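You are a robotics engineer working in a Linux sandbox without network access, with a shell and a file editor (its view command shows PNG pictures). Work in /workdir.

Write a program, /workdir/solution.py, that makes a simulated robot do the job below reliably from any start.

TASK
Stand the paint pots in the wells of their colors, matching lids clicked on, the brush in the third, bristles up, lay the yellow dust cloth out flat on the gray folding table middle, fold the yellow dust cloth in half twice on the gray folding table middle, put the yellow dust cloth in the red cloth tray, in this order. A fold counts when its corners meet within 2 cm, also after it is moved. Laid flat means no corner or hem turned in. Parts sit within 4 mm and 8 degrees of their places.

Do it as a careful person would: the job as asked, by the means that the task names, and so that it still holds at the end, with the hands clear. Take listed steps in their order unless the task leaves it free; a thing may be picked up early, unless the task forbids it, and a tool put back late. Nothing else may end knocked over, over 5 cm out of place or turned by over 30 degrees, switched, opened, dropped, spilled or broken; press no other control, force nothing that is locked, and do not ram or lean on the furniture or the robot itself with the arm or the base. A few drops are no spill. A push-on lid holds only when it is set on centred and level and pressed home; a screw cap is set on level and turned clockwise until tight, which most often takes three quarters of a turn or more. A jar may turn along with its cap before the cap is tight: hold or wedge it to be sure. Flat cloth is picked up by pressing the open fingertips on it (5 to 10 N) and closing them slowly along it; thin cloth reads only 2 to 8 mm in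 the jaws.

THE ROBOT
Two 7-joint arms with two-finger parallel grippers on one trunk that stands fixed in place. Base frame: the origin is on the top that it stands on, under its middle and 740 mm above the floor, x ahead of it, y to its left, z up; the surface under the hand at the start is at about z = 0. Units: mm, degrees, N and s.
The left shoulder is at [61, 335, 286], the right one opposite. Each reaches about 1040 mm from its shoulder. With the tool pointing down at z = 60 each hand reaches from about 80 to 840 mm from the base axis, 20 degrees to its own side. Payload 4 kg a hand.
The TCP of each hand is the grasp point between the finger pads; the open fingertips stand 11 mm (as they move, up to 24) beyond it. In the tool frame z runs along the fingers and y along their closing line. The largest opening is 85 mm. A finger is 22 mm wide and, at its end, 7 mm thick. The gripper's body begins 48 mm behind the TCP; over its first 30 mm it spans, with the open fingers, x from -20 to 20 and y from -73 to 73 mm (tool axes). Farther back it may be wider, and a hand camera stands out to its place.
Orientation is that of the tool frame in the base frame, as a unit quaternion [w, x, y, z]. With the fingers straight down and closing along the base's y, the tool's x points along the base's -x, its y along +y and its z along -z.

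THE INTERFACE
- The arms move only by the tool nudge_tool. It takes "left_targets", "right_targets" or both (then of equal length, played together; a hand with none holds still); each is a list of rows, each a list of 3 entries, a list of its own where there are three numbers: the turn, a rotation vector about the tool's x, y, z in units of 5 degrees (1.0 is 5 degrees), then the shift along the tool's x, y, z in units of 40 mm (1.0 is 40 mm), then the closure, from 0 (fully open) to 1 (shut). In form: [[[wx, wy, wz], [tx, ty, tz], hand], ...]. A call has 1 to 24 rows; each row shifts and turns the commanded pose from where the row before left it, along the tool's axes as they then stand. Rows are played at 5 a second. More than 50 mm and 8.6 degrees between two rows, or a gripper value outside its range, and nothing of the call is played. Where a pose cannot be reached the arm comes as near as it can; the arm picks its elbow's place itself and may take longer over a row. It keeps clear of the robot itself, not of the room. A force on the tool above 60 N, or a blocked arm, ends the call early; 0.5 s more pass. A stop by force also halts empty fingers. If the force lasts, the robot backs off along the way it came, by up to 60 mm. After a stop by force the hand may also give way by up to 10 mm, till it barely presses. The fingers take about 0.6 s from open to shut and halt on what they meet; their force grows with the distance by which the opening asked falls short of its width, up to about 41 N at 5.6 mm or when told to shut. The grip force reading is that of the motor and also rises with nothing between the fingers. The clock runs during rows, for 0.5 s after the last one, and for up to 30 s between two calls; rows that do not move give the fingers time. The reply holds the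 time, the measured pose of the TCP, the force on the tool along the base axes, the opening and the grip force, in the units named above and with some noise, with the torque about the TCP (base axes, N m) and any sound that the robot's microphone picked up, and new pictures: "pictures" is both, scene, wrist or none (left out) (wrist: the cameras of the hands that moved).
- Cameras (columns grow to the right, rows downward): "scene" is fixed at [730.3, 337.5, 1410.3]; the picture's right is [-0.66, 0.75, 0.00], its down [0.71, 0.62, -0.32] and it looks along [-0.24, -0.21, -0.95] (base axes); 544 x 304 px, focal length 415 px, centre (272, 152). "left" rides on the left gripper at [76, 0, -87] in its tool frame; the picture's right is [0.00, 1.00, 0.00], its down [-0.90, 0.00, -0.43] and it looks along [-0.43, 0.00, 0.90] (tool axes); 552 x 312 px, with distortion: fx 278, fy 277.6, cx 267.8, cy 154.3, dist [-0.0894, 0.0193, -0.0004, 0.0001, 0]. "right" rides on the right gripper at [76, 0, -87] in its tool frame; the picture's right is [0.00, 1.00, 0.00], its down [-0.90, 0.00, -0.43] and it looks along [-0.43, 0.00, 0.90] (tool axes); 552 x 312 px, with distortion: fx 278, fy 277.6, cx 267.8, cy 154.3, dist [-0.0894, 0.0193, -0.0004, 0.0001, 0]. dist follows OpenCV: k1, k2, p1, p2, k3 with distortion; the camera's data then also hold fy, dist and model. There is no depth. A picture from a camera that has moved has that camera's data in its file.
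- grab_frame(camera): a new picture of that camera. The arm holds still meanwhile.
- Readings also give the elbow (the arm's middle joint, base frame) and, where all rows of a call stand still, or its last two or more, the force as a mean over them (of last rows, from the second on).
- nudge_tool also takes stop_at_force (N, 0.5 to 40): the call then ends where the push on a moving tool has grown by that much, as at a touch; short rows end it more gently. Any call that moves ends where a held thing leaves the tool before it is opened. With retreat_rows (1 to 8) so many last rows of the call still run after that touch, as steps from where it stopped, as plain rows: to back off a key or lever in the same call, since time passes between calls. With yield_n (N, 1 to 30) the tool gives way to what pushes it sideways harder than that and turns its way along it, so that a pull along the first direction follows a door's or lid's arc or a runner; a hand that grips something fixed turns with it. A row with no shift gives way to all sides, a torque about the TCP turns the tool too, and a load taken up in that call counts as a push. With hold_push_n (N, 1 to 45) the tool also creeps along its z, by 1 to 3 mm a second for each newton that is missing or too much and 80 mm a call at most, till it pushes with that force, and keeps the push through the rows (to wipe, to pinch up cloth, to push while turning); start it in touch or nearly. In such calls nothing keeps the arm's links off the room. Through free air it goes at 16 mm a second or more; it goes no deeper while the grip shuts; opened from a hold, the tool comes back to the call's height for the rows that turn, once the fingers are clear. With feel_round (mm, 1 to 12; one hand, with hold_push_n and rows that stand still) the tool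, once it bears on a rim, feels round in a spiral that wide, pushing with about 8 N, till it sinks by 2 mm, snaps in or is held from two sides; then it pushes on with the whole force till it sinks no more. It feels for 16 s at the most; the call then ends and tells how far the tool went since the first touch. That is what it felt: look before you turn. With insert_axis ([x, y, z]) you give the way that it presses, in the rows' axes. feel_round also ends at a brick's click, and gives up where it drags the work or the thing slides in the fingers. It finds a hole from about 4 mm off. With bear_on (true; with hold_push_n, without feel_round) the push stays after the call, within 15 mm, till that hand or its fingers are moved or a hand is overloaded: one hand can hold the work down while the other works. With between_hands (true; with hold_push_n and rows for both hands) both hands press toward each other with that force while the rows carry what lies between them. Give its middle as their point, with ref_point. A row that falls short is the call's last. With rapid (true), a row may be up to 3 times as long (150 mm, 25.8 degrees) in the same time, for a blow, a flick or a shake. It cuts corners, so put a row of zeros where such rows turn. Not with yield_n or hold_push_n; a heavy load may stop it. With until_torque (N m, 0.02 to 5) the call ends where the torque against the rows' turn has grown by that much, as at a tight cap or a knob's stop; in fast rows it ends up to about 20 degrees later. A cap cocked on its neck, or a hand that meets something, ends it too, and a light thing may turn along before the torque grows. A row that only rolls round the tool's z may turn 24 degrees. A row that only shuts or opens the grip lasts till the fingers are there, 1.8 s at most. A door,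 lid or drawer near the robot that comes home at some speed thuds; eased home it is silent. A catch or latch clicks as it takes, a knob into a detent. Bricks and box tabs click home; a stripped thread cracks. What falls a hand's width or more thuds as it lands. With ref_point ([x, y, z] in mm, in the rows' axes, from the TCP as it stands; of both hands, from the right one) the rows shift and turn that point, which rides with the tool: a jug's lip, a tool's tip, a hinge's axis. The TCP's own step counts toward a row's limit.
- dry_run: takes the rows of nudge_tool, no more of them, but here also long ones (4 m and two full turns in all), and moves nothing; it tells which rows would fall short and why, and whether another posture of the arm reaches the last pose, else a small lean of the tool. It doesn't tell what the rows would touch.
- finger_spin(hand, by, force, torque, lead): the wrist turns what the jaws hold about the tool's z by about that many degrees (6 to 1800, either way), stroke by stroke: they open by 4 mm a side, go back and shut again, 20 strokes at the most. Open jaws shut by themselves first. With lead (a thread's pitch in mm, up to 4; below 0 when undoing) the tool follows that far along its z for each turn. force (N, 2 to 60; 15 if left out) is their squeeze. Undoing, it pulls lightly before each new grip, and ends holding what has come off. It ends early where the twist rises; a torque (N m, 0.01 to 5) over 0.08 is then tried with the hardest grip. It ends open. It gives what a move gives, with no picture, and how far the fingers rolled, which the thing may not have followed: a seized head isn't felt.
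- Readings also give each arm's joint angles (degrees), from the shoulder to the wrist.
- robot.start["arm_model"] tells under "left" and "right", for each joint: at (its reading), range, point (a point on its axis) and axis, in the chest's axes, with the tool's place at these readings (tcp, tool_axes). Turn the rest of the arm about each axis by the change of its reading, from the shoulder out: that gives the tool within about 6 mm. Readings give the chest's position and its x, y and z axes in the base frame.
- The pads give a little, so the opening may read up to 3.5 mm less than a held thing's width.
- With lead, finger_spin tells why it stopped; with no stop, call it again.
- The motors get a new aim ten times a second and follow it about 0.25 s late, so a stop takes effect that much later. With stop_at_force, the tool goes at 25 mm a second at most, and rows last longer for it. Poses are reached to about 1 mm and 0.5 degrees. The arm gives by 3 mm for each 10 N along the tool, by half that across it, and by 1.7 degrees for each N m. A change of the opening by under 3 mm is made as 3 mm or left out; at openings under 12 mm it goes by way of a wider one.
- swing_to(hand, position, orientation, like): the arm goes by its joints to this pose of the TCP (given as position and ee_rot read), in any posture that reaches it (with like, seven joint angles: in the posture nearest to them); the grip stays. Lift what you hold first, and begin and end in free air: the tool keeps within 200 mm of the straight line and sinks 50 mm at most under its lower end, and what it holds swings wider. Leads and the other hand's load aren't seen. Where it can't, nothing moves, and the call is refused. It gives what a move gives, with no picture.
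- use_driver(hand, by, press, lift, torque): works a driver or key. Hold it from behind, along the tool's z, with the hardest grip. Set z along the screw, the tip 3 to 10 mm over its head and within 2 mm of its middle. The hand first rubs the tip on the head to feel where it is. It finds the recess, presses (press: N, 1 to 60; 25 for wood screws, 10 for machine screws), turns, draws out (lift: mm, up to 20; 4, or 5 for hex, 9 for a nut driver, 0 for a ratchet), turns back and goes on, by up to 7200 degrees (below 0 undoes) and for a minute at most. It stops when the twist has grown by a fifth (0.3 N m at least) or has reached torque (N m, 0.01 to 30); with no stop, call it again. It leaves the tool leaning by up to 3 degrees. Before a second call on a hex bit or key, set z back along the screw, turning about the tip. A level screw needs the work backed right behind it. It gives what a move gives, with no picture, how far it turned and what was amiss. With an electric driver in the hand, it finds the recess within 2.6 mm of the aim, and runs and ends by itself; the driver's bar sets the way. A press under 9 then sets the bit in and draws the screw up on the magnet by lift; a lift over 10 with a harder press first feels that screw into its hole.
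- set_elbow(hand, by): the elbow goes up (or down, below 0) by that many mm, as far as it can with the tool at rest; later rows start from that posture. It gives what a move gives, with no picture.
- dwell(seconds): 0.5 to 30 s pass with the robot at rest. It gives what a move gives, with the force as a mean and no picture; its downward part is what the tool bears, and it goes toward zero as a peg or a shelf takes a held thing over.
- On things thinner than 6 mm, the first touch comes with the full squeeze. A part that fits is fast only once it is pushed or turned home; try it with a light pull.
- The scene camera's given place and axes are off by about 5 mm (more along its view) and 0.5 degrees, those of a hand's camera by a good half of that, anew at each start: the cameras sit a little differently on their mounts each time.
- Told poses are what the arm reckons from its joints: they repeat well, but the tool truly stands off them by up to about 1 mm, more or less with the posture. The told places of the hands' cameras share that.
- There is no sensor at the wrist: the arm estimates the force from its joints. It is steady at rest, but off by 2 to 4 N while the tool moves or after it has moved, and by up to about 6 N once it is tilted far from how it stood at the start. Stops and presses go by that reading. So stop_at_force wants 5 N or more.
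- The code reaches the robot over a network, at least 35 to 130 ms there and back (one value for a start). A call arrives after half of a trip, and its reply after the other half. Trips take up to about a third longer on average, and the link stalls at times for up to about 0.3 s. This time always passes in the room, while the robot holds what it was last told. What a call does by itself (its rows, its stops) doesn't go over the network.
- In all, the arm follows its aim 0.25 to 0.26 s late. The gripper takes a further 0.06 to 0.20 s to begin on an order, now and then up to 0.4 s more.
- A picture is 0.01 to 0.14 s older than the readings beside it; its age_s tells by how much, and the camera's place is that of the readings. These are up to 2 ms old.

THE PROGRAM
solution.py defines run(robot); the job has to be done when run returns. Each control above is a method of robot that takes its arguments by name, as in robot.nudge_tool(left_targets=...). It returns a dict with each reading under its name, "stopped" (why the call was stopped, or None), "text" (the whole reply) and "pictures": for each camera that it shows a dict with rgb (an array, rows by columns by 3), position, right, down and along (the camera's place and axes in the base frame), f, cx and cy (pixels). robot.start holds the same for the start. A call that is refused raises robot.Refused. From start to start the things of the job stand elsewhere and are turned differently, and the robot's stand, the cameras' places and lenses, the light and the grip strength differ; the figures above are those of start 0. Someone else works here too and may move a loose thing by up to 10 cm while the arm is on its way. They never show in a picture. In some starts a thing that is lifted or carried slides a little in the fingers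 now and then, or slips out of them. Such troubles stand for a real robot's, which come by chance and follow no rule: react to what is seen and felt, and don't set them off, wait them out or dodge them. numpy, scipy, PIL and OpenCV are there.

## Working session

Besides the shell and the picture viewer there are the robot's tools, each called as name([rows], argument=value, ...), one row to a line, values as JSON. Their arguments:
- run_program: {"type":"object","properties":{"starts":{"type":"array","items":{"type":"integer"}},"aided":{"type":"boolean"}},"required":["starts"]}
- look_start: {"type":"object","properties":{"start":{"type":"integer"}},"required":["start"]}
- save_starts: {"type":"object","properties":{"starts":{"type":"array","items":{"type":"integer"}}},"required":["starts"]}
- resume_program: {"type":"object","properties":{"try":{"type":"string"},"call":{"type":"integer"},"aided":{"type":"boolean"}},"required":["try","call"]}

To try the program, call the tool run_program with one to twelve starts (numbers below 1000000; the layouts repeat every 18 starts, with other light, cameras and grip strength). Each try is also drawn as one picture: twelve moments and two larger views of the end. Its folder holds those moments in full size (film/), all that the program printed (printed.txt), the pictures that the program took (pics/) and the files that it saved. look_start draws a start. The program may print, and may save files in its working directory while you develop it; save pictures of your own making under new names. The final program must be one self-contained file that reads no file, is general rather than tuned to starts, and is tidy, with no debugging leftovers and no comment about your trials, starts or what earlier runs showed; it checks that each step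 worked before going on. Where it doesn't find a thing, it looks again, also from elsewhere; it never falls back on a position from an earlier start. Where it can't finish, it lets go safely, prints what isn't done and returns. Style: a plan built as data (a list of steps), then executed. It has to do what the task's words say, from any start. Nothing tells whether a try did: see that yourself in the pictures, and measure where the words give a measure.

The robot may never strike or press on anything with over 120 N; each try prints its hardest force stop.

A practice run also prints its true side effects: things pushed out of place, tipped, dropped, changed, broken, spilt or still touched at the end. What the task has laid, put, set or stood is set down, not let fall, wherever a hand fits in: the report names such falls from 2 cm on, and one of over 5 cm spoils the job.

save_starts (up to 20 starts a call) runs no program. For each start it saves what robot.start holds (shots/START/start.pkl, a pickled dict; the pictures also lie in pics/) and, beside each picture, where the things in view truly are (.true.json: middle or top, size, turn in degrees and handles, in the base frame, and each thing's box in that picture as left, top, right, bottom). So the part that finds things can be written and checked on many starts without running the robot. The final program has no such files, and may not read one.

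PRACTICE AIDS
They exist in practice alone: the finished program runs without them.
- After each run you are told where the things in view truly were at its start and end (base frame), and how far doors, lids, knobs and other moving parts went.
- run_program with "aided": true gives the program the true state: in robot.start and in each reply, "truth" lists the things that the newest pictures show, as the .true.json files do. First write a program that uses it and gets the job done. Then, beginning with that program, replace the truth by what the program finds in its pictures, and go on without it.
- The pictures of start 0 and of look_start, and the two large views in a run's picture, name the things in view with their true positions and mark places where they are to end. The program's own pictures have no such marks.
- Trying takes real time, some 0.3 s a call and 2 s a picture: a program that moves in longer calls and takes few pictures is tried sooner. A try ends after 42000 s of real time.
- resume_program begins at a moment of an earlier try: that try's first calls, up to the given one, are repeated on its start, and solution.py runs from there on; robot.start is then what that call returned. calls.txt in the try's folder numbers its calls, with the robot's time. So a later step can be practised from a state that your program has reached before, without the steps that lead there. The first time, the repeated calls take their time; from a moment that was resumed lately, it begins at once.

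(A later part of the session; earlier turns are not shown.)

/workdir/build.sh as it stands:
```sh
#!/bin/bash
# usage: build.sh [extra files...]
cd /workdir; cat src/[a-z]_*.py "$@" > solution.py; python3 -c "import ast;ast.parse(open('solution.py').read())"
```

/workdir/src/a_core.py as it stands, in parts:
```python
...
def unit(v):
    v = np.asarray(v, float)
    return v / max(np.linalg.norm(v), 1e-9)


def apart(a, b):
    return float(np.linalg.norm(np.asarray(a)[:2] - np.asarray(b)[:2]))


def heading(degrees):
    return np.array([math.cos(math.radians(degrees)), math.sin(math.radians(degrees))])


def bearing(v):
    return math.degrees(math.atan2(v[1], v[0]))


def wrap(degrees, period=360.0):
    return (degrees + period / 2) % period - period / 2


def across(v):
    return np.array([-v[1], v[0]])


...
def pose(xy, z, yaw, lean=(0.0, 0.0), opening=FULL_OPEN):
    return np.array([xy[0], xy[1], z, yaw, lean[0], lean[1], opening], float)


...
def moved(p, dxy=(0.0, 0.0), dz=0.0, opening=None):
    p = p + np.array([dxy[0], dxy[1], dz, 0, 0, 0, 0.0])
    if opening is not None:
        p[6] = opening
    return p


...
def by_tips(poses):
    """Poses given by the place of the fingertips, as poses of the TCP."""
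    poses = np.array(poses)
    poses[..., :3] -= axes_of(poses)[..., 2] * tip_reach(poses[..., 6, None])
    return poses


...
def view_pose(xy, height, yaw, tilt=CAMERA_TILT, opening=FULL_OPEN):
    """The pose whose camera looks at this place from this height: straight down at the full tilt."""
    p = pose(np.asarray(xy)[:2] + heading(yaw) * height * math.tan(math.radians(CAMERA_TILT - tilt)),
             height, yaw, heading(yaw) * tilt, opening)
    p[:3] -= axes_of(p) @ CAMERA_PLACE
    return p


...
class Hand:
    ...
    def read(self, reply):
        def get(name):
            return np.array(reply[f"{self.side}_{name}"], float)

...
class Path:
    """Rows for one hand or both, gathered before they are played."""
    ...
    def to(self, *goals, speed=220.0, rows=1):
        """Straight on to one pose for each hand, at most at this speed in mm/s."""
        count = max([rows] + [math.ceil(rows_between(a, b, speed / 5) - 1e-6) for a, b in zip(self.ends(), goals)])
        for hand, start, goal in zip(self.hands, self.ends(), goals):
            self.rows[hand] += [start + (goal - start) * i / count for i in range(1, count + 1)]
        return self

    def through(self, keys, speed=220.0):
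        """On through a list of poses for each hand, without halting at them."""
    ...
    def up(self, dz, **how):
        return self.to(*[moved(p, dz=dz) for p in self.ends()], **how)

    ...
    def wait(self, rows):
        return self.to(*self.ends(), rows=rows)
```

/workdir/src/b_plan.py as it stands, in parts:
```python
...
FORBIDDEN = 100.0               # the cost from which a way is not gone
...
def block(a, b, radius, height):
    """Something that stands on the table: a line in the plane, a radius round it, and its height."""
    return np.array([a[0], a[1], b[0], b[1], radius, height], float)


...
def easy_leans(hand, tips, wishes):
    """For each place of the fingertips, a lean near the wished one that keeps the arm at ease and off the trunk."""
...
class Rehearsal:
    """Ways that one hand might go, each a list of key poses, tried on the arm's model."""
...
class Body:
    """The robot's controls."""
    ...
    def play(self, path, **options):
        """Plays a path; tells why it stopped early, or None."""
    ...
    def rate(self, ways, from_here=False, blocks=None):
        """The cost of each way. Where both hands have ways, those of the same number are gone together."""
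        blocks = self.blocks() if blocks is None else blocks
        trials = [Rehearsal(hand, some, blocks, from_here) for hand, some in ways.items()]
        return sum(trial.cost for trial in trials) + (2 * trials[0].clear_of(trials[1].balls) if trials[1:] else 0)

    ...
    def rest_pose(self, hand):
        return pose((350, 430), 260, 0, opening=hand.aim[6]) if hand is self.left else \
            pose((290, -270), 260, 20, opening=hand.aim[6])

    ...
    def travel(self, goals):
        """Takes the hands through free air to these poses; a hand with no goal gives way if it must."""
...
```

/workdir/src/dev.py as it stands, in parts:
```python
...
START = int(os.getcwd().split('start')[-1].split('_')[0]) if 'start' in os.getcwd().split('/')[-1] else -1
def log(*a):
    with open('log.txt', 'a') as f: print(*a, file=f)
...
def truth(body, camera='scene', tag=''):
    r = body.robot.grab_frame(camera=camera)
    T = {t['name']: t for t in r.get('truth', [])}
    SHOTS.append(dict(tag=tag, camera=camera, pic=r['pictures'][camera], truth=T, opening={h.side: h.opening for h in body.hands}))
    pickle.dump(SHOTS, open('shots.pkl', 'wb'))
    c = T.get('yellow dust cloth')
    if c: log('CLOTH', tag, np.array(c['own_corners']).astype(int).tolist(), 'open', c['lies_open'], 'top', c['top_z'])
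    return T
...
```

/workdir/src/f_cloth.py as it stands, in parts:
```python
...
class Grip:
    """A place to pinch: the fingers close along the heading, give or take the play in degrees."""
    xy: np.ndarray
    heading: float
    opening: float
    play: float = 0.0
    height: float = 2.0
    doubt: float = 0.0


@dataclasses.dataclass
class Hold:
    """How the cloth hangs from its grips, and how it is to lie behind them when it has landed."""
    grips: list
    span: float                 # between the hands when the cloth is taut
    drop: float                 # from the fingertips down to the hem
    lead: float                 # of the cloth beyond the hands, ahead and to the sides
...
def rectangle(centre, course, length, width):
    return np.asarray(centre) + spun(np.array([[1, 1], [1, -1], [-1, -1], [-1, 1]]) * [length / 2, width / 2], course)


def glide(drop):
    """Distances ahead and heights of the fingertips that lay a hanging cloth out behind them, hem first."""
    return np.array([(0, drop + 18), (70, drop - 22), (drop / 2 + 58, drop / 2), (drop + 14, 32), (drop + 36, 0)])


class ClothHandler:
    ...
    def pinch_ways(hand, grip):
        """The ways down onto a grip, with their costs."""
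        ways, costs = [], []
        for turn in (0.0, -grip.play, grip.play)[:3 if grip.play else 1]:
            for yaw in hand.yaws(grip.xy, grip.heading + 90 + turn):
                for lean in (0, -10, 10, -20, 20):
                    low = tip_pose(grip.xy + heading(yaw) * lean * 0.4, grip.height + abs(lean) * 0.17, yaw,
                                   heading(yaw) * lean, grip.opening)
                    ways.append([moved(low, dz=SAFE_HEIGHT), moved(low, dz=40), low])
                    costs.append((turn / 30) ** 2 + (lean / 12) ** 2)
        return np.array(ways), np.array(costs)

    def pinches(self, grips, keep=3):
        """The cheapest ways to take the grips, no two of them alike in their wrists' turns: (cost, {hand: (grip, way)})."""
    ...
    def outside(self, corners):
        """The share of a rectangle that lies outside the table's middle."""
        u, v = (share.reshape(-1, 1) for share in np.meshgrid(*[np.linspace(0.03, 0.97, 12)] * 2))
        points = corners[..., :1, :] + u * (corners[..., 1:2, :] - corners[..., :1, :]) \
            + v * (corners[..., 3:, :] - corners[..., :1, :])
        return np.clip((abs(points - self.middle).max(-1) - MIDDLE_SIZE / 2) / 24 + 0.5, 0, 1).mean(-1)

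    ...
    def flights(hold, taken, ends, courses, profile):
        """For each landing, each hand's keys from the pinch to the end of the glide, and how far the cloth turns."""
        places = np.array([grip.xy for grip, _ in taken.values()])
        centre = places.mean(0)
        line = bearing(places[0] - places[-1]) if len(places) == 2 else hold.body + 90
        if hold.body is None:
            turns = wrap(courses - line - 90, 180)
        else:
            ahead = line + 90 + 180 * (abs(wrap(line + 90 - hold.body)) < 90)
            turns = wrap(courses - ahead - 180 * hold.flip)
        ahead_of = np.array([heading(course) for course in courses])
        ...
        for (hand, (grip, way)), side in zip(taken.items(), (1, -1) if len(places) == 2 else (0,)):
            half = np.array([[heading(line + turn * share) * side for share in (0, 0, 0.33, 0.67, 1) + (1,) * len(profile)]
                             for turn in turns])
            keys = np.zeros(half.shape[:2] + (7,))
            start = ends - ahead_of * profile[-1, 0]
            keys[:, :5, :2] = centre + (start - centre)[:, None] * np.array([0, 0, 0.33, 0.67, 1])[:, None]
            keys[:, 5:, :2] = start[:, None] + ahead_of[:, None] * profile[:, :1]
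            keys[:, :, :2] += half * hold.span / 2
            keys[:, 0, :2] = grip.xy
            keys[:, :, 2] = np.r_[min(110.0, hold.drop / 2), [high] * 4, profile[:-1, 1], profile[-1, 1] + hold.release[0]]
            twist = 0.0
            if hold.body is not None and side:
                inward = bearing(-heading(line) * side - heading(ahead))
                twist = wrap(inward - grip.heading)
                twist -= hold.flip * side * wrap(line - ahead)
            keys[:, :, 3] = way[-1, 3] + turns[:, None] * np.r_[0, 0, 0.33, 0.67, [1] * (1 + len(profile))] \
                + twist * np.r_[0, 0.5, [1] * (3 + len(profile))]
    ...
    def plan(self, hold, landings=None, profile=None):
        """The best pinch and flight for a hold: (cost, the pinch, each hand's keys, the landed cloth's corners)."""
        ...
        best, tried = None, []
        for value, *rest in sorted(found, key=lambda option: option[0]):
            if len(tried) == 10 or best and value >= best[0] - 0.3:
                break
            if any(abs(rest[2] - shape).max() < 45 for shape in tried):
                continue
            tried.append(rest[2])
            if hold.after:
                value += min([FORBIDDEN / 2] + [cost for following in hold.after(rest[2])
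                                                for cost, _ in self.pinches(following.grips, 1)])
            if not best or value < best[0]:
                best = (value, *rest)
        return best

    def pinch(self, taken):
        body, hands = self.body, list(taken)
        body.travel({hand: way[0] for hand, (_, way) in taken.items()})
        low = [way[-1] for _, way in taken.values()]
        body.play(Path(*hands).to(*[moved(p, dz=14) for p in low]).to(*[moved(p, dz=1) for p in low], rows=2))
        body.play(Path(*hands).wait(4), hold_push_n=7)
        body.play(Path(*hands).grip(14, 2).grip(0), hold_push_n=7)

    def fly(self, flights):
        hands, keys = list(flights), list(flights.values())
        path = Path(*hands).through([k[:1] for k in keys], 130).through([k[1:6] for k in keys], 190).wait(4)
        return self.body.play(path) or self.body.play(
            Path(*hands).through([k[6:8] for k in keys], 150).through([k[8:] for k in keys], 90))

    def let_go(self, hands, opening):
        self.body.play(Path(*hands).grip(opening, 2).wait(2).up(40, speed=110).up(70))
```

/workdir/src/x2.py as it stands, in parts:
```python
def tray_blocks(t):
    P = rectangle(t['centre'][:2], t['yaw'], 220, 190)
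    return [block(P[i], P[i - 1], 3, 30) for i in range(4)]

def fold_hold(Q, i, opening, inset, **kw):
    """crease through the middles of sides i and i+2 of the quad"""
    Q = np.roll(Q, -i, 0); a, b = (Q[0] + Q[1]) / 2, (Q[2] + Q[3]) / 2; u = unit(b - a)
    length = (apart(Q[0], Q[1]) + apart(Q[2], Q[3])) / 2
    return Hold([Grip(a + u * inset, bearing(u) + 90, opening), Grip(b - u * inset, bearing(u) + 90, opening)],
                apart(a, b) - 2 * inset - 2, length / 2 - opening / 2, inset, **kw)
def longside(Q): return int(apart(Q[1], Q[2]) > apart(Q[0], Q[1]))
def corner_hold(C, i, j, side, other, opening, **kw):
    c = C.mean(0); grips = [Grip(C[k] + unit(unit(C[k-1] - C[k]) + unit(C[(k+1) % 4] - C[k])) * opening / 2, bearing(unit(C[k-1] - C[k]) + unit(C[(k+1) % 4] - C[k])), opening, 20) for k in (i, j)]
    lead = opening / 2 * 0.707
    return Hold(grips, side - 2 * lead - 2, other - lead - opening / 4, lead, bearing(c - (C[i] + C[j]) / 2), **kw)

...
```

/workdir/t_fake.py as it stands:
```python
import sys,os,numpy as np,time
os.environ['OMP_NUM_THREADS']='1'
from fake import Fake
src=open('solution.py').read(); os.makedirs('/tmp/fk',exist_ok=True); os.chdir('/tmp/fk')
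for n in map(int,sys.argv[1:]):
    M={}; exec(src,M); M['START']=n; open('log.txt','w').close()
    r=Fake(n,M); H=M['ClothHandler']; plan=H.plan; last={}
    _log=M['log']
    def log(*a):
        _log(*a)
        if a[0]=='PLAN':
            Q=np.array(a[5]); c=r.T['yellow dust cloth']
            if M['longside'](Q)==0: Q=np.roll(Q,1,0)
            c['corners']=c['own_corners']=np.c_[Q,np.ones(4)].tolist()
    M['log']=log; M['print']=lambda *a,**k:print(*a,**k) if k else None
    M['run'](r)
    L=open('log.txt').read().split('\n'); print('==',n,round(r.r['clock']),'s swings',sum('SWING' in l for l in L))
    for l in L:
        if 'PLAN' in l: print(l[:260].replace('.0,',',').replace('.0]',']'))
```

View /workdir/v/a.png

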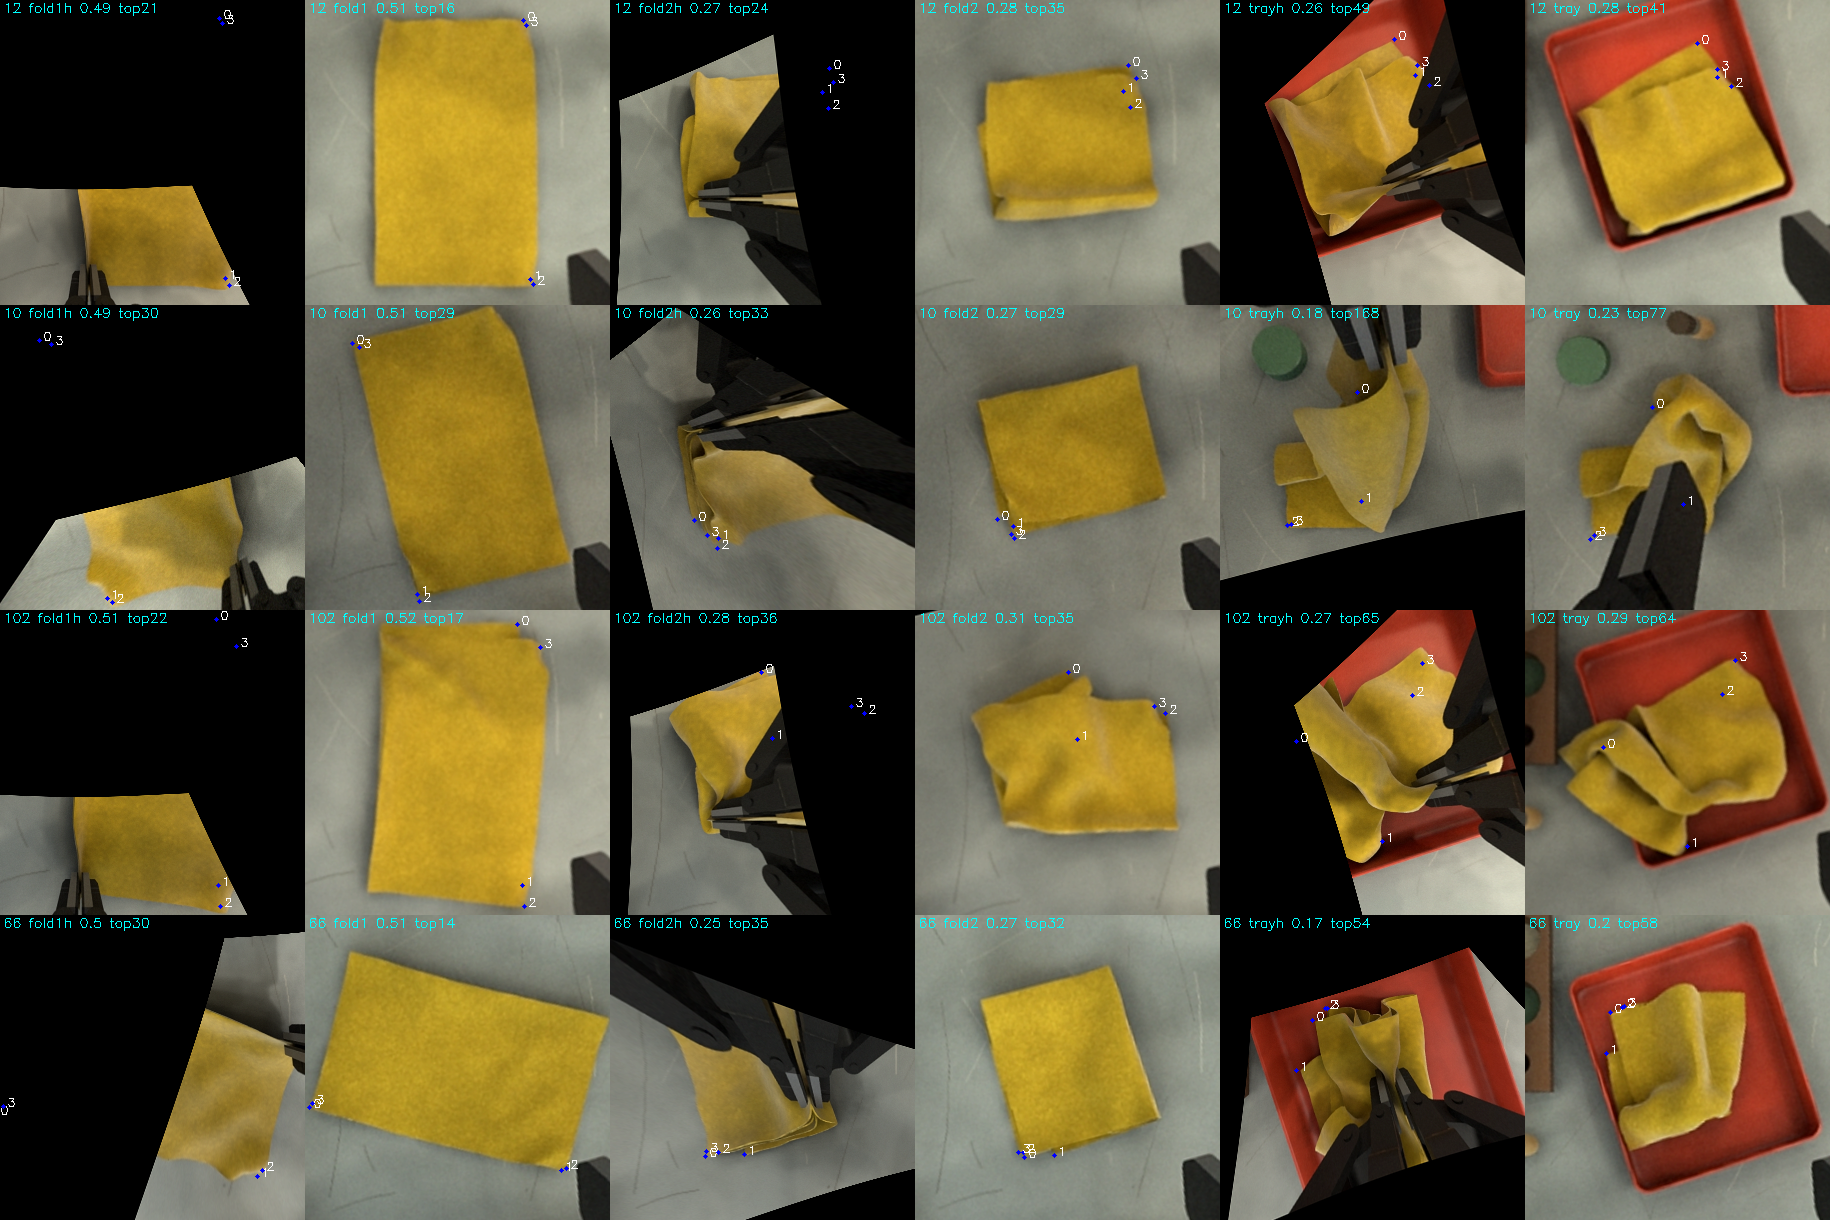

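```bash
cd /workdir
cat > solution.py <<'E'
import time
def run(robot):
    t=time.time(); print('begin', round(t%10000))
    for i in range(3): robot.dwell(seconds=2)
    print('end', round(time.time()%10000))
E
grep -n "" runs/007_start66/calls.txt | cut -c1-110 | sed -n '1,4p;36,50p'; grep -B6 -A4 "left the" runs/007_start66/log.txt | cut -c1-170
```

```text
1:1 5.2 s nudge_tool
2:2 6.1 s set_elbow
3:3 14.3 s swing_to
4:4 20.9 s swing_to
36:36 94.7 s grab_frame
37:37 97.7 s nudge_tool
38:38 100.8 s nudge_tool
39:39 100.9 s grab_frame
40:40 103.0 s nudge_tool
41:41 103.1 s grab_frame
42:42 110.6 s nudge_tool
43:43 111.8 s set_elbow
44:44 114.2 s nudge_tool
45:45 115.6 s nudge_tool
46:46 118.2 s nudge_tool
47:47 121.7 s nudge_tool
48:48 124.4 s nudge_tool
49:49 124.5 s grab_frame
50:50 127.2 s nudge_tool
     l 75.3 100.9 25.2 71.5 3.5 9.6 40.3 | err 0.3 -0.7 -1.5 0.0 | F 1.5 1.2 6.3 | q 97 33 9 138 -3 19 -158
     r 278.4 -94.4 24.1 1.1 -0.1 0.1 39.1 | err 0.7 0.6 -1.2 0.3 | F -2.2 -1.2 6.7 | q 50 34 4 130 -9 16 -37
[67.8] rows 3 real 111 {'hold_push_n': 7} 
     l 76.1 99.8 26.8 71.8 3.6 9.4 2.3 | err 0.7 -1.4 3.3 0.3 | F 1.1 -1.6 7.2 | q 97 32 9 138 -3 19 -158
     r 277.9 -93.5 25.8 0.8 0.1 0.2 4.1 | err -0.5 0.9 3.7 -0.3 | F -1.2 1.4 6.0 | q 51 33 5 130 -9 16 -37
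GRIP drape2 [2.3, 4.1]
[68.9] rows 25 real 20  stopped in row 3 (right hand): the held thing left the tool; the commanded pose is now the measured one
     l 74.8 99.6 79.3 71.3 2.1 9.0 2.3 | err -341.2 -150.3 -208.6 46.3 | F 0.2 1.3 -1.6 | q 100 22 13 136 -4 32 -154
     r 277.9 -95.2 78.8 0.7 0.0 0.0 0.0 | err -138.1 -45.3 -209.1 45.7 | F -0.6 0.7 0.5 | q 53 25 8 128 -7 27 -39
CLOTH drape2h [[221, 299, 1], [72, 94, 54], [265, -126, 1], [454, 69, 2]] open 0.97 top 69.0
[71.8] rows 8 real 19  
```

resume_program(try="007_start12", call=1)

```text
start 12: the program ran to its end; ended at 13 s after 3 calls; force stops 0; side effects: none; picture: runs/008_start12/film.png
truly, at the start (base frame, mm): cream paint pot middle [630.0, 234.0, 25.0], turned -31.0 degrees; green paint pot middle [548.0, 400.0, 25.0], turned 113.0 degrees; stubby touch-up brush middle [502.0, 121.0, 46.0], turned -142.0 degrees; cream pot lid middle [675.0, 363.0, 7.0], turned 12.0 degrees; green pot lid middle [458.0, 334.0, 7.0], turned 153.0 degrees; yellow dust cloth middle [278.0, 47.0, 18.0], its own corners [[327.0, 94.0, 1.0], [197.0, 115.0, 1.0], [180.0, -45.0, 2.0], [403.0, -5.0, 1.0]], 34% lying open; gray folding table middle top [250.0, 100.0, 0.0], turned -180.0 degrees; red cloth tray inside top [587.0, -51.0, 4.0], turned -162.0 degrees; red cloth tray middle [587.0, -51.0, 15.0], turned -162.0 degrees; pot holder middle [650.0, 134.0, 11.0], turned -180.0 degrees
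truly, at the end (base frame, mm): cream paint pot middle [630.0, 234.0, 25.0], turned -31.0 degrees; green paint pot middle [548.0, 400.0, 25.0], turned 113.0 degrees; stubby touch-up brush middle [502.0, 121.0, 46.0], turned -142.0 degrees; cream pot lid middle [675.0, 363.0, 7.0], turned 12.0 degrees; green pot lid middle [458.0, 334.0, 7.0], turned 153.0 degrees; yellow dust cloth middle [278.0, 47.0, 18.0], its own corners [[327.0, 94.0, 1.0], [197.0, 115.0, 1.0], [180.0, -45.0, 2.0], [403.0, -5.0, 1.0]], 34% lying open; red cloth tray inside top [587.0, -51.0, 4.0], turned -162.0 degrees; shop rag middle [524.0, -552.0, 143.0], its own corners [[421.0, -485.0, 143.0], [427.0, -623.0, 143.0], [623.0, -615.0, 143.0], [617.0, -478.0, 145.0]], 100% lying open; hot glue gun middle [334.0, -674.0, 162.0], turned 90.0 degrees; red cloth tray middle [587.0, -51.0, 15.0], turned -162.0 degrees
begin 7276
end 7297
```

resume_program(try="007_start10", call=1)

```text
start 10: the program ran to its end; ended at 13 s after 3 calls; force stops 0; side effects: none; picture: runs/009_start10/film.png
truly, at the start (base frame, mm): cream paint pot middle [742.0, 256.0, 25.0], turned 121.0 degrees; green paint pot middle [640.0, 369.0, 25.0], turned 179.0 degrees; stubby touch-up brush middle [531.0, 38.0, 46.0], turned 158.0 degrees; cream pot lid middle [381.0, 368.0, 7.0], turned -70.0 degrees; green pot lid middle [498.0, 163.0, 7.0], turned -157.0 degrees; yellow dust cloth middle [259.0, 56.0, 22.0], its own corners [[262.0, 132.0, 1.0], [138.0, 107.0, 14.0], [199.0, -33.0, 1.0], [410.0, 22.0, 1.0]], 32% lying open; gray folding table middle top [250.0, 100.0, 0.0], turned -180.0 degrees; red cloth tray inside top [580.0, -134.0, 4.0], turned -176.0 degrees; red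 cloth tray middle [580.0, -134.0, 15.0], turned -176.0 degrees; pot holder middle [650.0, 134.0, 11.0], turned -180.0 degrees
truly, at the end (base frame, mm): cream paint pot middle [742.0, 256.0, 25.0], turned 121.0 degrees; green paint pot middle [640.0, 369.0, 25.0], turned 179.0 degrees; stubby touch-up brush middle [531.0, 38.0, 46.0], turned 158.0 degrees; cream pot lid middle [381.0, 368.0, 7.0], turned -70.0 degrees; green pot lid middle [498.0, 163.0, 7.0], turned -157.0 degrees; yellow dust cloth middle [259.0, 56.0, 22.0], its own corners [[262.0, 132.0, 1.0], [138.0, 107.0, 14.0], [199.0, -33.0, 1.0], [410.0, 22.0, 1.0]], 32% lying open; gray folding table middle top [250.0, 100.0, 0.0], turned -180.0 degrees; red cloth tray inside top [580.0, -134.0, 4.0], turned -176.0 degrees; shop rag middle [524.0, -552.0, 143.0], its own corners [[421.0, -485.0, 143.0], [427.0, -623.0, 143.0], [623.0, -615.0, 143.0], [617.0, -478.0, 145.0]], 100% lying open; glue gun trigger middle [317.0, -644.0, 162.0], slid to -0.0 (shut 0.0, open 12.0); red cloth tray middle [580.0, -134.0, 15.0], turned -176.0 degrees; hot glue gun middle [334.0, -674.0, 162.0], turned 90.0 degrees; tape measure middle [30.0, -580.0, 173.0], turned -60.0 degrees
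truly, parts that move: glue gun trigger slides from 0 (shut) to 12 (open) mm: -0 at the start, -0 to -0 on the way, -0 at the end
begin 7369
end 7387
```

```bash
cd /workdir && python3 - <<'E'
s=open('src/f_cloth.py').read()
s=s.replace("    doubt: float = 0.0\n","""    doubt: float = 0.0
    roll: float = 0.0
    scoop: bool = False
    push: float = 7.0

    @property
    def held(self):
        return self.xy + heading(self.heading) * self.opening / 2 * self.scoop
""")
s=s.replace("heading(yaw) * lean, grip.opening)","heading(yaw) * lean + heading(grip.heading + turn) * grip.roll, grip.opening)")
s=s.replace("places = np.array([grip.xy for grip, _ in taken.values()])","places = np.array([grip.held for grip, _ in taken.values()])")
s=s.replace("keys[:, 0, :2] = grip.xy","keys[:, 0, :2] = grip.held")
s=s.replace("""                value += min([FORBIDDEN / 2] + [cost for following in hold.after(rest[2])
                                                for cost, _ in self.pinches(following.grips, 1)])
""","""                value += min(FORBIDDEN / 2, hold.after(rest[2]))
""")
i=s.index("    def pinch(self, taken):"); j=s.index("    def fly(")
s=s[:i]+'''    def ease(self, grips):
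        """The cost of taking these grips."""
        return min([FORBIDDEN] + [cost for cost, _ in self.pinches(grips, 1)])

    def pinch(self, taken, watch=lambda stage: None):
        body, hands = self.body, list(taken)
        grips = [grip for grip, _ in taken.values()]
        body.travel({hand: way[0] for hand, (_, way) in taken.items()})
        low = [way[-1] for _, way in taken.values()]
        body.play(Path(*hands).to(*[moved(p, dz=14) for p in low]).to(*[moved(p, dz=1) for p in low], rows=2))
        body.play(Path(*hands).wait(4), hold_push_n=grips[0].push)
        watch("a")
        path = Path(*hands)
        if any(grip.scoop for grip in grips):
            path.to(*[moved(hand.aim, grip.held - grip.xy, opening=0) for hand, grip in zip(hands, grips)], rows=10).wait(2)
        else:
            path.grip(14, 2)
        body.play(path.grip(0), hold_push_n=grips[0].push)
        watch("b")
        body.play(Path(*hands).up(25, speed=60))
        watch("c")

'''+s[j:]
open('src/f_cloth.py','w').write(s)
x=open('src/x2.py').read()
x=x[:x.index('def run(robot):')]+'''
def stack_grip(tip, inward, opening, thick, G, play=0):
    roll = math.degrees(thick / opening) * (G in 'BC')
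    return Grip(tip + heading(inward) * (opening / 2 - 4), inward, opening, play, thick / 2 + 1 if roll else thick, 0, roll, G in 'BD', 12 if G == 'D' else 7)

def run(robot):
    b = Body(robot); L, R = b.hands
    T = {t['name']: t for t in robot.start['truth']}
    C = np.array(T['yellow dust cloth']['own_corners'])[:, :2]
    mid = np.array(T['pot holder']['centre'][:2]) - (400, 34); tray = T['red cloth tray']
    b.blocks = lambda: tray_blocks(tray) + [block(mid + (350, 34), mid + (450, 34), 50, 100)]
    H = ClothHandler(b, mid)
    V = [12, 30, 48, 66, 84, 102, 120, 138, 156, 174, 192, 210].index(START)
    G2 = 'ABCD'[V % 4]; G4 = 'ABCD'[(V + V // 4) % 4]; mode = V // 4
    log('VARIANT', G2, G4, mode)
    def see(hand, tag):
        for cam in (hand.side, 'scene', b.other(hand).side):
            c = truth(b, cam, tag).get('yellow dust cloth')
            if c: return np.array(c['own_corners'])[:, :2], np.array(c['corners'])[:, :2]
    def look(tag, at, hand=L):
        yaw = 15 if hand is L else 30
        b.travel({hand: view_pose(at + heading(yaw) * -50, 380, yaw), b.other(hand): b.rest_pose(b.other(hand))})
        return see(hand, tag)
    def pinch(taken, tag, watch):
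        H.pinch(taken, lambda s: [truth(b, h.side, tag + s) for h in taken if watch]); log('GRIP', tag, [h.opening for h in taken])
    def do(holds, tag, watch=False, **kw):
        plans = [(p, h) for h in holds for p in [H.plan(h, **kw)] if p]
        if not plans: log('NO PLAN', tag); return None
        (cost, taken, flights, shape), hold = min(plans, key=lambda p: p[0][0])
        log('PLAN', tag, round(cost, 1), 'cpu', 0, shape.round().tolist(), 'out', H.outside(shape).round(2), {h.side: w[-1].round().tolist() for h, (g, w) in taken.items()})
        pinch(taken, tag, watch)
        H.fly(flights)
        if watch: truth(b, list(taken)[0].side, tag + 'h')
        H.let_go(list(taken), min(44, hold.grips[0].opening + 2))
        return shape
    def end_grips(Q, k):
        """Q: open corner of end 0, crease corner of end 0, crease corner of end 1, open corner of end 1"""
        Q = Q if k == 0 else Q[::-1]
        return [stack_grip(Q[i], bearing(unit(Q[i - 1] - Q[i]) + unit(Q[i + 1] - Q[i])), 44, 4, G2) for i in (0, 1)]
    def side_hold(Q):
        op, push, inset = {'A': (56, 7, 14), 'B': (40, 12, 14), 'C': (40, 7, 5), 'D': (40, 4, 14)}[G2]
        h = fold_hold(Q, longside(Q), op, inset, release=(18, -35))
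        for g in h.grips: g.push = push; g.height = 4
        return h
    after2 = (lambda Q: H.ease(side_hold(Q).grips)) if mode == 2 else (lambda Q: sum(H.ease(end_grips(Q[[3, 0, 1, 2]], k)) for k in (0, 1)))
    f1 = lambda Q: fold_hold(Q, longside(Q), 40, 12, release=(18, -35), after=after2)
    b.travel({L: b.rest_pose(L), R: b.rest_pose(R)})
    shape = do([corner_hold(C, 3, 2, 270, 330, 40, release=[(18, 0), (12, 25)][V % 2], after=lambda Q: H.ease(f1(Q).grips))], 'drape1')
    C, Q = look('flat1', shape.mean(0))
    u = unit(C[3] + C[2] - C[0] - C[1]); F = np.array([C[0], C[1], C[1] + u * 329, C[0] + u * 329])
    if min(apart(C[0], C[3]), apart(C[1], C[2])) < 300: F = np.array([C[3] - u * 325, C[2] - u * 325, C[2] + u * 4, C[3] + u * 4])
    shape = do([f1(F)], 'fold1')
    if shape is None: return
    C, Q = look('fold1', shape.mean(0)); log('RES fold1', (C[3] - C[0]).round(), (C[2] - C[1]).round())
    K = [(C[0] + C[3]) / 2, (C[1] + C[2]) / 2]; d = unit(across(K[1] - K[0])); d *= np.sign((Q.mean(0) - K[0]) @ d)
    depth = min(166, ((Q - K[0]) @ d).max())
    S = np.array([K[0], K[0] + d * depth, K[1] + d * depth, K[1]])
    if mode == 2:
        shape = do([side_hold(S)], 'fold2', True)
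        if shape is None: return
    else:
        best = None
        for k in (0, 1):
            grips = end_grips(S, k); P = S if k == 0 else S[::-1]; e = unit(P[3] - P[0])
            for cost, taken in H.pinches(grips):
                fl = {}
                for h, (g, w) in taken.items():
                    i = [x is g for x in grips].index(True); out = unit(e + d * (2 * i - 1))
                    goal = P[3 - i] - out * 32; turn = 2 * wrap(bearing(d * (1 - 2 * i)) - g.heading) * -1
                    keys = np.array([pose(g.held + (goal - g.held) * f, z, w[-1, 3] + turn * t, opening=0) for f, z, t in ((.08, 45, .1), (.3, 88, .35), (.55, 98, .65), (.8, 70, .9), (.96, 32, 1), (1, 15, 1))])
                    keys[:, 4:6] = easy_leans(h, keys[:, :3], np.tile(d * (1 - 2 * i) * 8, (6, 1)))
                    fl[h] = np.vstack([w[-1:], by_tips(keys)])[None]
                c = cost + b.rate(fl)[0]
                if not best or c < best[0]: best = (c, taken, fl, k, e, grips)
        if not best or best[0] >= 100: log('NO PLAN fold2'); return
        c, taken, fl, k, e, grips = best; hands = list(taken)
        log('PLAN', 'fold2', round(c, 1), 'cpu', 0, rectangle(S.mean(0) + e * 67, bearing(e), 135, 165).round().tolist(), 'end', k, 'e', e, 'd', d, [h.side for h in hands])
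        pinch(taken, 'fold2', True)
        b.play(Path(*hands).through([fl[h][0, 1:4] for h in hands], 110)); truth(b, hands[0].side, 'fold2m')
        b.play(Path(*hands).through([fl[h][0, 4:] for h in hands], 90).wait(1)); [truth(b, h.side, 'fold2h') for h in hands]
        b.play(Path(*hands).grip(34, 2).wait(2)); truth(b, hands[0].side, 'fold2o')
        p = Path(*hands)
        if mode == 1: p.to(*[moved(h.aim, unit(e + d * (2 * i - 1)) * 42, 2) for i, h in enumerate(hands)], speed=70)
        b.play(p.up(40, speed=110).up(70))
        shape = S + e * 67
    C, Q = look('fold2', shape.mean(0)); log('RES fold2', (C - C.mean(0)).round().tolist())
    i = int(np.argmin([apart(q, C.mean(0)) for q in Q])); Q = np.roll(Q, -i, 0)
    if apart(Q[0], Q[3]) > apart(Q[0], Q[1]): Q = Q[[0, 3, 2, 1]]
    inward = bearing(unit(Q[1] - Q[0]) + unit(Q[3] - Q[0])); tip = C.mean(0) + heading(inward) * ((C - C.mean(0)) @ heading(inward)).min()
    grip = stack_grip(tip, inward, 60, 8, G4); tc = np.array(tray['centre'][:2]); rows = []
    if V % 3 == 0:
        other = stack_grip(Q[1], bearing(unit(Q[0] - Q[1]) + unit(Q[2] - Q[1])), 60, 8, G4, 20)
        hold = Hold([grip, other], apart(Q[0], Q[1]) - 46, 100, 22, bearing(Q[3] - Q[0]), release=(20, 0))
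        rows = [(k % 2 * 0.5, *(tc + heading(tray['yaw'] + 90 * k) * (52, 46)[k % 2]), tray['yaw'] + 90 * k) for k in range(4)]
    else:
        hold = Hold([grip], 0, 160, 0, inward + 180 - 180, release=(20, 0))
        chir = np.sign(across(Q[1] - Q[0]) @ (Q[3] - Q[0]))
        for k in range(4):
            a = tray['yaw'] + 90 * k; K = tc - heading(a) * 82 - heading(a + 90 * chir) * 68; inw = a + 45 * chir
            rows.append((k % 2 * 1.0, *(K + heading(inw) * 34), inw + 180))
    rows = np.array(rows)
    do([hold], 'tray', True, landings=(rows, np.array([rectangle(tc + 50 * k, 0, 100, 100) for k in range(4)])), profile=glide(hold.drop) + (0, 4))
    C, Q = look('tray', tc, R); log('RES tray', (C - C.mean(0)).round().tolist())
'''
open('src/x3.py','w').write(x)
t=open('t_fake.py').read()
t=t.replace("            c['corners']=c['own_corners']=np.c_[Q,np.ones(4)].tolist()","""            c['corners']=c['own_corners']=np.c_[Q,np.ones(4)].tolist()
            P=np.array(a[5])
            if a[1]=='drape1': c['own_corners']=np.c_[P[[3,2,1,0]],np.ones(4)].tolist()
            if a[1]=='fold1': c['own_corners']=np.c_[P[[3,2,2,3]],np.ones(4)].tolist()
            if a[1]=='fold2': c['own_corners']=np.c_[P[[3,3,3,3]],np.ones(4)].tolist()""")
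open('t_fake.py','w').write(t)
E
./build.sh src/dev.py src/x3.py && python3 t_fake.py 12 30 48 66 84 102 120 138 156 174 192 210 | cut -c1-34 | awk '/^==/{printf "\n%s: ",$0;next}{printf "%s %s %s | ",$1=="NO"?"NO":"",$2,$3}'
```

```text
== 12 98 s swings 0:  drape1 0.3 |  fold1 4.0 |  fold2 5.3 |  tray 5.4 | 
== 30 115 s swings 1:  drape1 0.3 |  fold1 2.5 |  fold2 3.6 |  tray 0.3 | 
== 48 54 s swings 0:  drape1 0.3 |  fold1 2.7 | NO PLAN fold2 | 
== 66 86 s swings 0:  drape1 0.3 |  fold1 3.0 |  fold2 2.9 | NO PLAN tray | 
== 84 105 s swings 0:  drape1 0.3 |  fold1 4.0 |  fold2 5.3 |  tray 0.4 | 
== 102 114 s swings 1:  drape1 0.3 |  fold1 2.5 |  fold2 3.6 |  tray 0.3 | 
== 120 54 s swings 0:  drape1 0.3 |  fold1 2.7 | NO PLAN fold2 | 
== 138 106 s swings 0:  drape1 0.3 |  fold1 3.0 |  fold2 2.9 |  tray 0.1 | 
== 156 105 s swings 0:  drape1 0.3 |  fold1 1.9 |  fold2 3.0 |  tray 0.5 | 
== 174 85 s swings 0:  drape1 0.3 |  fold1 1.0 |  fold2 0.9 | NO PLAN tray | 
== 192 101 s swings 0:  drape1 0.3 |  fold1 1.6 |  fold2 2.0 |  tray 0.4 | 
== 210 105 s swings 0:  drape1 0.3 |  fold1 1.0 |  fold2 0.9 |  tray 0.0 | 
```

```bash
cd /workdir && python3 - <<'E'
x=open('src/x3.py').read()
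x=x.replace("for cost, taken in H.pinches(grips):","for (cost, taken), sc in itertools.product(H.pinches(grips, 6), (1, .6)):")
x=x.replace("- g.heading) * -1","- g.heading) * -sc").replace("c = cost + b.rate(fl)[0]","c = cost + b.rate(fl)[0] + 50 * (1 - sc)")
x=x.replace("    if V % 3 == 0:\n","    TH = False\n    if V % 3 == 0:\n")
x=x.replace("tray['yaw'] + 90 * k) for k in range(4)]\n    else:\n","tray['yaw'] + 90 * k) for k in range(4)]\n        TH = H.plan(hold, landings=(np.array(rows), np.zeros((4, 4, 2))), profile=glide(hold.drop) + (0, 4))\n    if not TH:\n        rows = []\n")
x=x.replace("np.array([rectangle(tc + 50 * k, 0, 100, 100) for k in range(4)])","np.array([rectangle(tc + 50 * k, 0, 100, 100) for k in range(4)])")
open('src/x3.py','w').write(x)
E
./build.sh src/dev.py src/x3.py && python3 t_fake.py 48 66 120 174 | cut -c1-34 | awk '/^==/{printf "\n%s: ",$0;next}{printf "%s %s %s | ",$1=="NO"?"NO":"",$2,$3}'
```

```text
== 48 54 s swings 0:  drape1 0.3 |  fold1 2.7 | NO PLAN fold2 | 
== 66 107 s swings 0:  drape1 0.3 |  fold1 3.0 |  fold2 2.9 |  tray 0.1 | 
== 120 54 s swings 0:  drape1 0.3 |  fold1 2.7 | NO PLAN fold2 | 
== 174 105 s swings 0:  drape1 0.3 |  fold1 1.0 |  fold2 0.9 |  tray 0.0 | 
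```

```bash
cd /workdir && cp solution.py /tmp/keep.py && python3 - <<'E'
s=open('solution.py').read()
s=s.replace("                if not best or c < best[0]: best = (c, taken, fl, k, e, grips)","                if not best or c < best[0]: best = (c, taken, fl, k, e, grips)\n                log('PLANX',k,round(cost,1),round(c,1),{h.side[0]:(fl[h][0,[0,-1]].round().astype(int).tolist(),{n:round(float(v[0])) for n,v in Rehearsal(h,fl[h],b.blocks()).parts.items() if v[0]>5}) for h in fl})")
open('solution.py','w').write(s)
E
python3 t_fake.py 48 | cut -c1-300; cp /tmp/keep.py solution.py
```

```text
== 48 54 s swings 0
PLAN drape1 0.3 cpu 0 [[404, -90], [136, -90], [136, 230], [404, 230]] out 0.0 {'right': [384, 2, 24, 69, 0, 0, 40], 'left': [194, -30, 24, -43, 0, 0, 40]}
PLAN fold1 2.7 cpu 0 [[404, 99], [174, -34], [96, 101], [326, 234]] out 0.0 {'right': [148, 66, 24, -0, 0, 0, 40], 'left': [392, 66, 24, -0, 0, 0, 40]}
PLANX 0 0.8 449.3 {'l': ([[322, 219, 25, -15, -1, -5, 44], [128, 90, 39, -105, -3, 7, 0]], {'trunk': 115}), 'r': ([[389, 103, 25, -105, -5, 1, 44], [184, -6, 39, -15, -4, 6, 0]], {})}
PLANX 0 0.8 438.3 {'l': ([[322, 219, 25, -15, -1, -5, 44], [128, 90, 39, -69, -3, 7, 0]], {}), 'r': ([[389, 103, 25, -105, -5, 1, 44], [184, -6, 39, -51, -4, 6, 0]], {})}
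PLANX 0 2.0 559.2 {'r': ([[322, 218, 26, 165, 8, -8, 44], [125, 96, 39, 75, 4, -8, 0]], {}), 'l': ([[389, 103, 25, 75, -5, 1, 44], [184, -6, 39, 165, -4, 7, 0]], {'joints': 257})}
PLANX 0 2.0 480.6 {'r': ([[322, 218, 26, 165, 8, -8, 44], [125, 96, 39, 111, 4, -8, 0]], {}), 'l': ([[389, 103, 25, 75, -5, 1, 44], [184, -6, 39, 129, -4, 7, 0]], {'joints': 158})}
PLANX 0 2.0 301.8 {'r': ([[322, 218, 26, 165, 8, -8, 44], [125, 96, 39, 75, 4, -8, 0]], {}), 'l': ([[389, 103, 25, -105, -5, 1, 44], [184, -6, 39, -15, -4, 7, 0]], {})}
PLANX 0 2.0 323.1 {'r': ([[322, 218, 26, 165, 8, -8, 44], [125, 96, 39, 111, 4, -8, 0]], {}), 'l': ([[389, 103, 25, -105, -5, 1, 44], [184, -6, 39, -51, -4, 7, 0]], {})}
PLANX 0 2.0 421.5 {'r': ([[322, 218, 26, -15, 8, -8, 44], [125, 96, 39, -105, 4, -8, 0]], {'joints': 118}), 'l': ([[389, 103, 25, -105, -5, 1, 44], [184, -6, 39, -15, -4, 7, 0]], {})}
PLANX 0 2.0 323.8 {'r': ([[322, 218, 26, -15, 8, -8, 44], [125, 96, 39, -69, 4, -8, 0]], {}), 'l': ([[389, 103, 25, -105, -5, 1, 44], [184, -6, 39, -51, -4, 7, 0]], {})}
PLANX 1 1.8 321.4 {'r': ([[112, 97, 26, 75, 8, 8, 44], [316, 206, 39, 165, 4, -7, 0]], {}), 'l': ([[178, -18, 26, -15, -8, 8, 44], [375, 104, 39, -105, -4, 7, 0]], {})}
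PLANX 1 1.8 331.4 {'r': ([[112, 97, 26, 75, 8, 8, 44], [316, 206, 39, 129, 4, -7, 0]], {}), 'l': ([[178, -18, 26, -15, -8, 8, 44], [375, 104, 39, -69, -4, 7, 0]], {})}
PLANX 1 2.6 631.4 {'r': ([[111, 97, 25, 75, 5, -1, 44], [316, 206, 39, 165, 4, -7, 0]], {}), 'l': ([[178, -18, 26, -195, -8, 8, 44], [375, 104, 39, -285, -4, 7, 0]], {'joints': 305})}
PLANX 1 2.6 542.2 {'r': ([[111, 97, 25, 75, 5, -1, 44], [316, 206, 39, 129, 4, -7, 0]], {}), 'l': ([[178, -18, 26, -195, -8, 8, 44], [375, 104, 39, -249, -4, 7, 0]], {'joints': 205})}
NO PLAN fold2
```

```bash
cd /workdir && sed -i 's/(lambda Q: sum(H.ease(end_grips(Q\[\[3, 0, 1, 2\]\], k)) for k in (0, 1)))/(lambda Q: sum(H.ease(end_grips(Q[[3, 0, 1, 2]], k)) for k in (0, 1)) + (wrap(bearing(Q[1] - Q[0]), 180) \/ 10) ** 2)/' src/x3.py && ./build.sh src/dev.py src/x3.py && python3 t_fake.py 12 30 48 66 | cut -c1-34 | awk '/^==/{printf "\n%s: ",$0;next}{printf "%s %s %s | ",$1=="NO"?"NO":"",$2,$3}'
```

```text
== 12 51 s swings 0:  drape1 0.3 |  fold1 8.1 | NO PLAN fold2 | 
== 30 53 s swings 0:  drape1 0.3 |  fold1 10.5 | NO PLAN fold2 | 
== 48 51 s swings 0:  drape1 0.3 |  fold1 6.6 | NO PLAN fold2 | 
== 66 53 s swings 0:  drape1 0.3 |  fold1 10.6 | NO PLAN fold2 | 
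```

```bash
cd /workdir && python3 - <<'E'
x=open('src/x3.py').read()
i=x.index("        best = None\n"); j=x.index("        if not best or best[0] >= 100")
x=x[:i]+"        best = classic(S)\n"+x[j:]
i=x.index("    after2 = ");j=x.index("    f1 = lambda")
x=x[:i]+'''    def classic(S):
        best = None; d = unit(S[1] - S[0])
        for k in (0, 1):
            grips = end_grips(S, k); P = S if k == 0 else S[::-1]; e = unit(P[3] - P[0])
            for cost, taken in H.pinches(grips, 6):
                fl = {h: [] for h in taken}; splays = [(8, 8), (4, 28), (28, 4), (20, 20)]
                for sp in splays:
                    for h, (g, w) in taken.items():
                        i = [x is g for x in grips].index(True); out = unit(e + d * (2 * i - 1))
                        goal = P[3 - i] - out * 32; turn = -2 * wrap(bearing(d * (1 - 2 * i)) - g.heading)
                        keys = np.array([pose(g.held + (goal - g.held) * f, z, w[-1, 3] + turn * t, opening=0) for f, z, t in ((.08, 45, .1), (.3, 88, .35), (.55, 98, .65), (.8, 70, .9), (.96, 32, 1), (1, 15, 1))])
                        keys[:, 4:6] = easy_leans(h, keys[:, :3], np.outer([.7, 1, 1, 1, .7, .5], d * (1 - 2 * i) * sp[i]))
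                        fl[h].append(np.vstack([w[-1:], by_tips(keys)]))
                fl = {h: np.array(v) for h, v in fl.items()}
                c = cost + b.rate(fl) + [0, .5, .5, .5]; n = np.argmin(c)
                if not best or c[n] < best[0]: best = (c[n], taken, {h: v[n:n + 1] for h, v in fl.items()}, k, e, grips)
        return best or (1000,)
    after2 = (lambda Q: H.ease(side_hold(Q).grips)) if mode == 2 else (lambda Q: classic(Q[[3, 0, 1, 2]])[0])
'''+x[j:]
open('src/x3.py','w').write(x)
E
./build.sh src/dev.py src/x3.py && time python3 t_fake.py 12 30 48 66 | cut -c1-90
```

```text
== 12 102 s swings 0
PLAN drape1 0.3 cpu 0 [[404, -90], [136, -90], [136, 230], [404, 230]] out 0.0 {'right': [
PLAN fold1 3.1 cpu 0 [[194, 204], [424, 71], [346, -64], [116, 69]] out 0.0 {'left': [148,
PLAN fold2 2.3 cpu 0 [[112, 66], [195, 209], [312, 141], [229, -2]] end 1 e [-0.9  0.5] d 
PLAN tray 3.1 cpu 0 [[687, 49], [687, -51], [587, -51], [587, 49]] out 1.0 {'right': [222,
== 30 115 s swings 1
PLAN drape1 0.3 cpu 0 [[458, 82], [268, -108], [42, 118], [232, 308]] out 0.01 {'left': [3
PLAN fold1 1.5 cpu 0 [[380, 209], [311, -49], [160, -9], [229, 249]] out 0.0 {'right': [16
PLAN fold2 1.2 cpu 0 [[225, 251], [384, 208], [350, 78], [190, 121]] end 1 e [0.3 1. ] d [
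PLAN tray 0.1 cpu 0 [[737, 99], [737, -1], [637, -1], [637, 99]] out 1.0 {'right': [210, 1
== 48 95 s swings 0
PLAN drape1 0.3 cpu 0 [[404, -90], [136, -90], [136, 230], [404, 230]] out 0.0 {'right': [
PLAN fold1 2.2 cpu 0 [[194, 204], [424, 71], [346, -64], [116, 69]] out 0.0 {'left': [148,
PLAN fold2 1.4 cpu 0 [[112, 66], [195, 209], [312, 141], [229, -2]] end 1 e [-0.9  0.5] d 
PLAN tray 0.1 cpu 0 [[737, 99], [737, -1], [637, -1], [637, 99]] out 1.0 {'left': [223, 21
== 66 107 s swings 0
PLAN drape1 0.3 cpu 0 [[458, 82], [268, -108], [42, 118], [232, 308]] out 0.01 {'left': [3
PLAN fold1 2.3 cpu 0 [[380, 209], [311, -49], [160, -9], [229, 249]] out 0.0 {'right': [16
PLAN fold2 2.0 cpu 0 [[225, 251], [384, 208], [350, 78], [190, 121]] end 1 e [0.3 1. ] d [
PLAN tray 0.1 cpu 0 [[737, 99], [737, -1], [637, -1], [637, 99]] out 1.0 {'right': [213, 1
real	0m28.425s
user	0m25.563s
sys	0m2.442s
```

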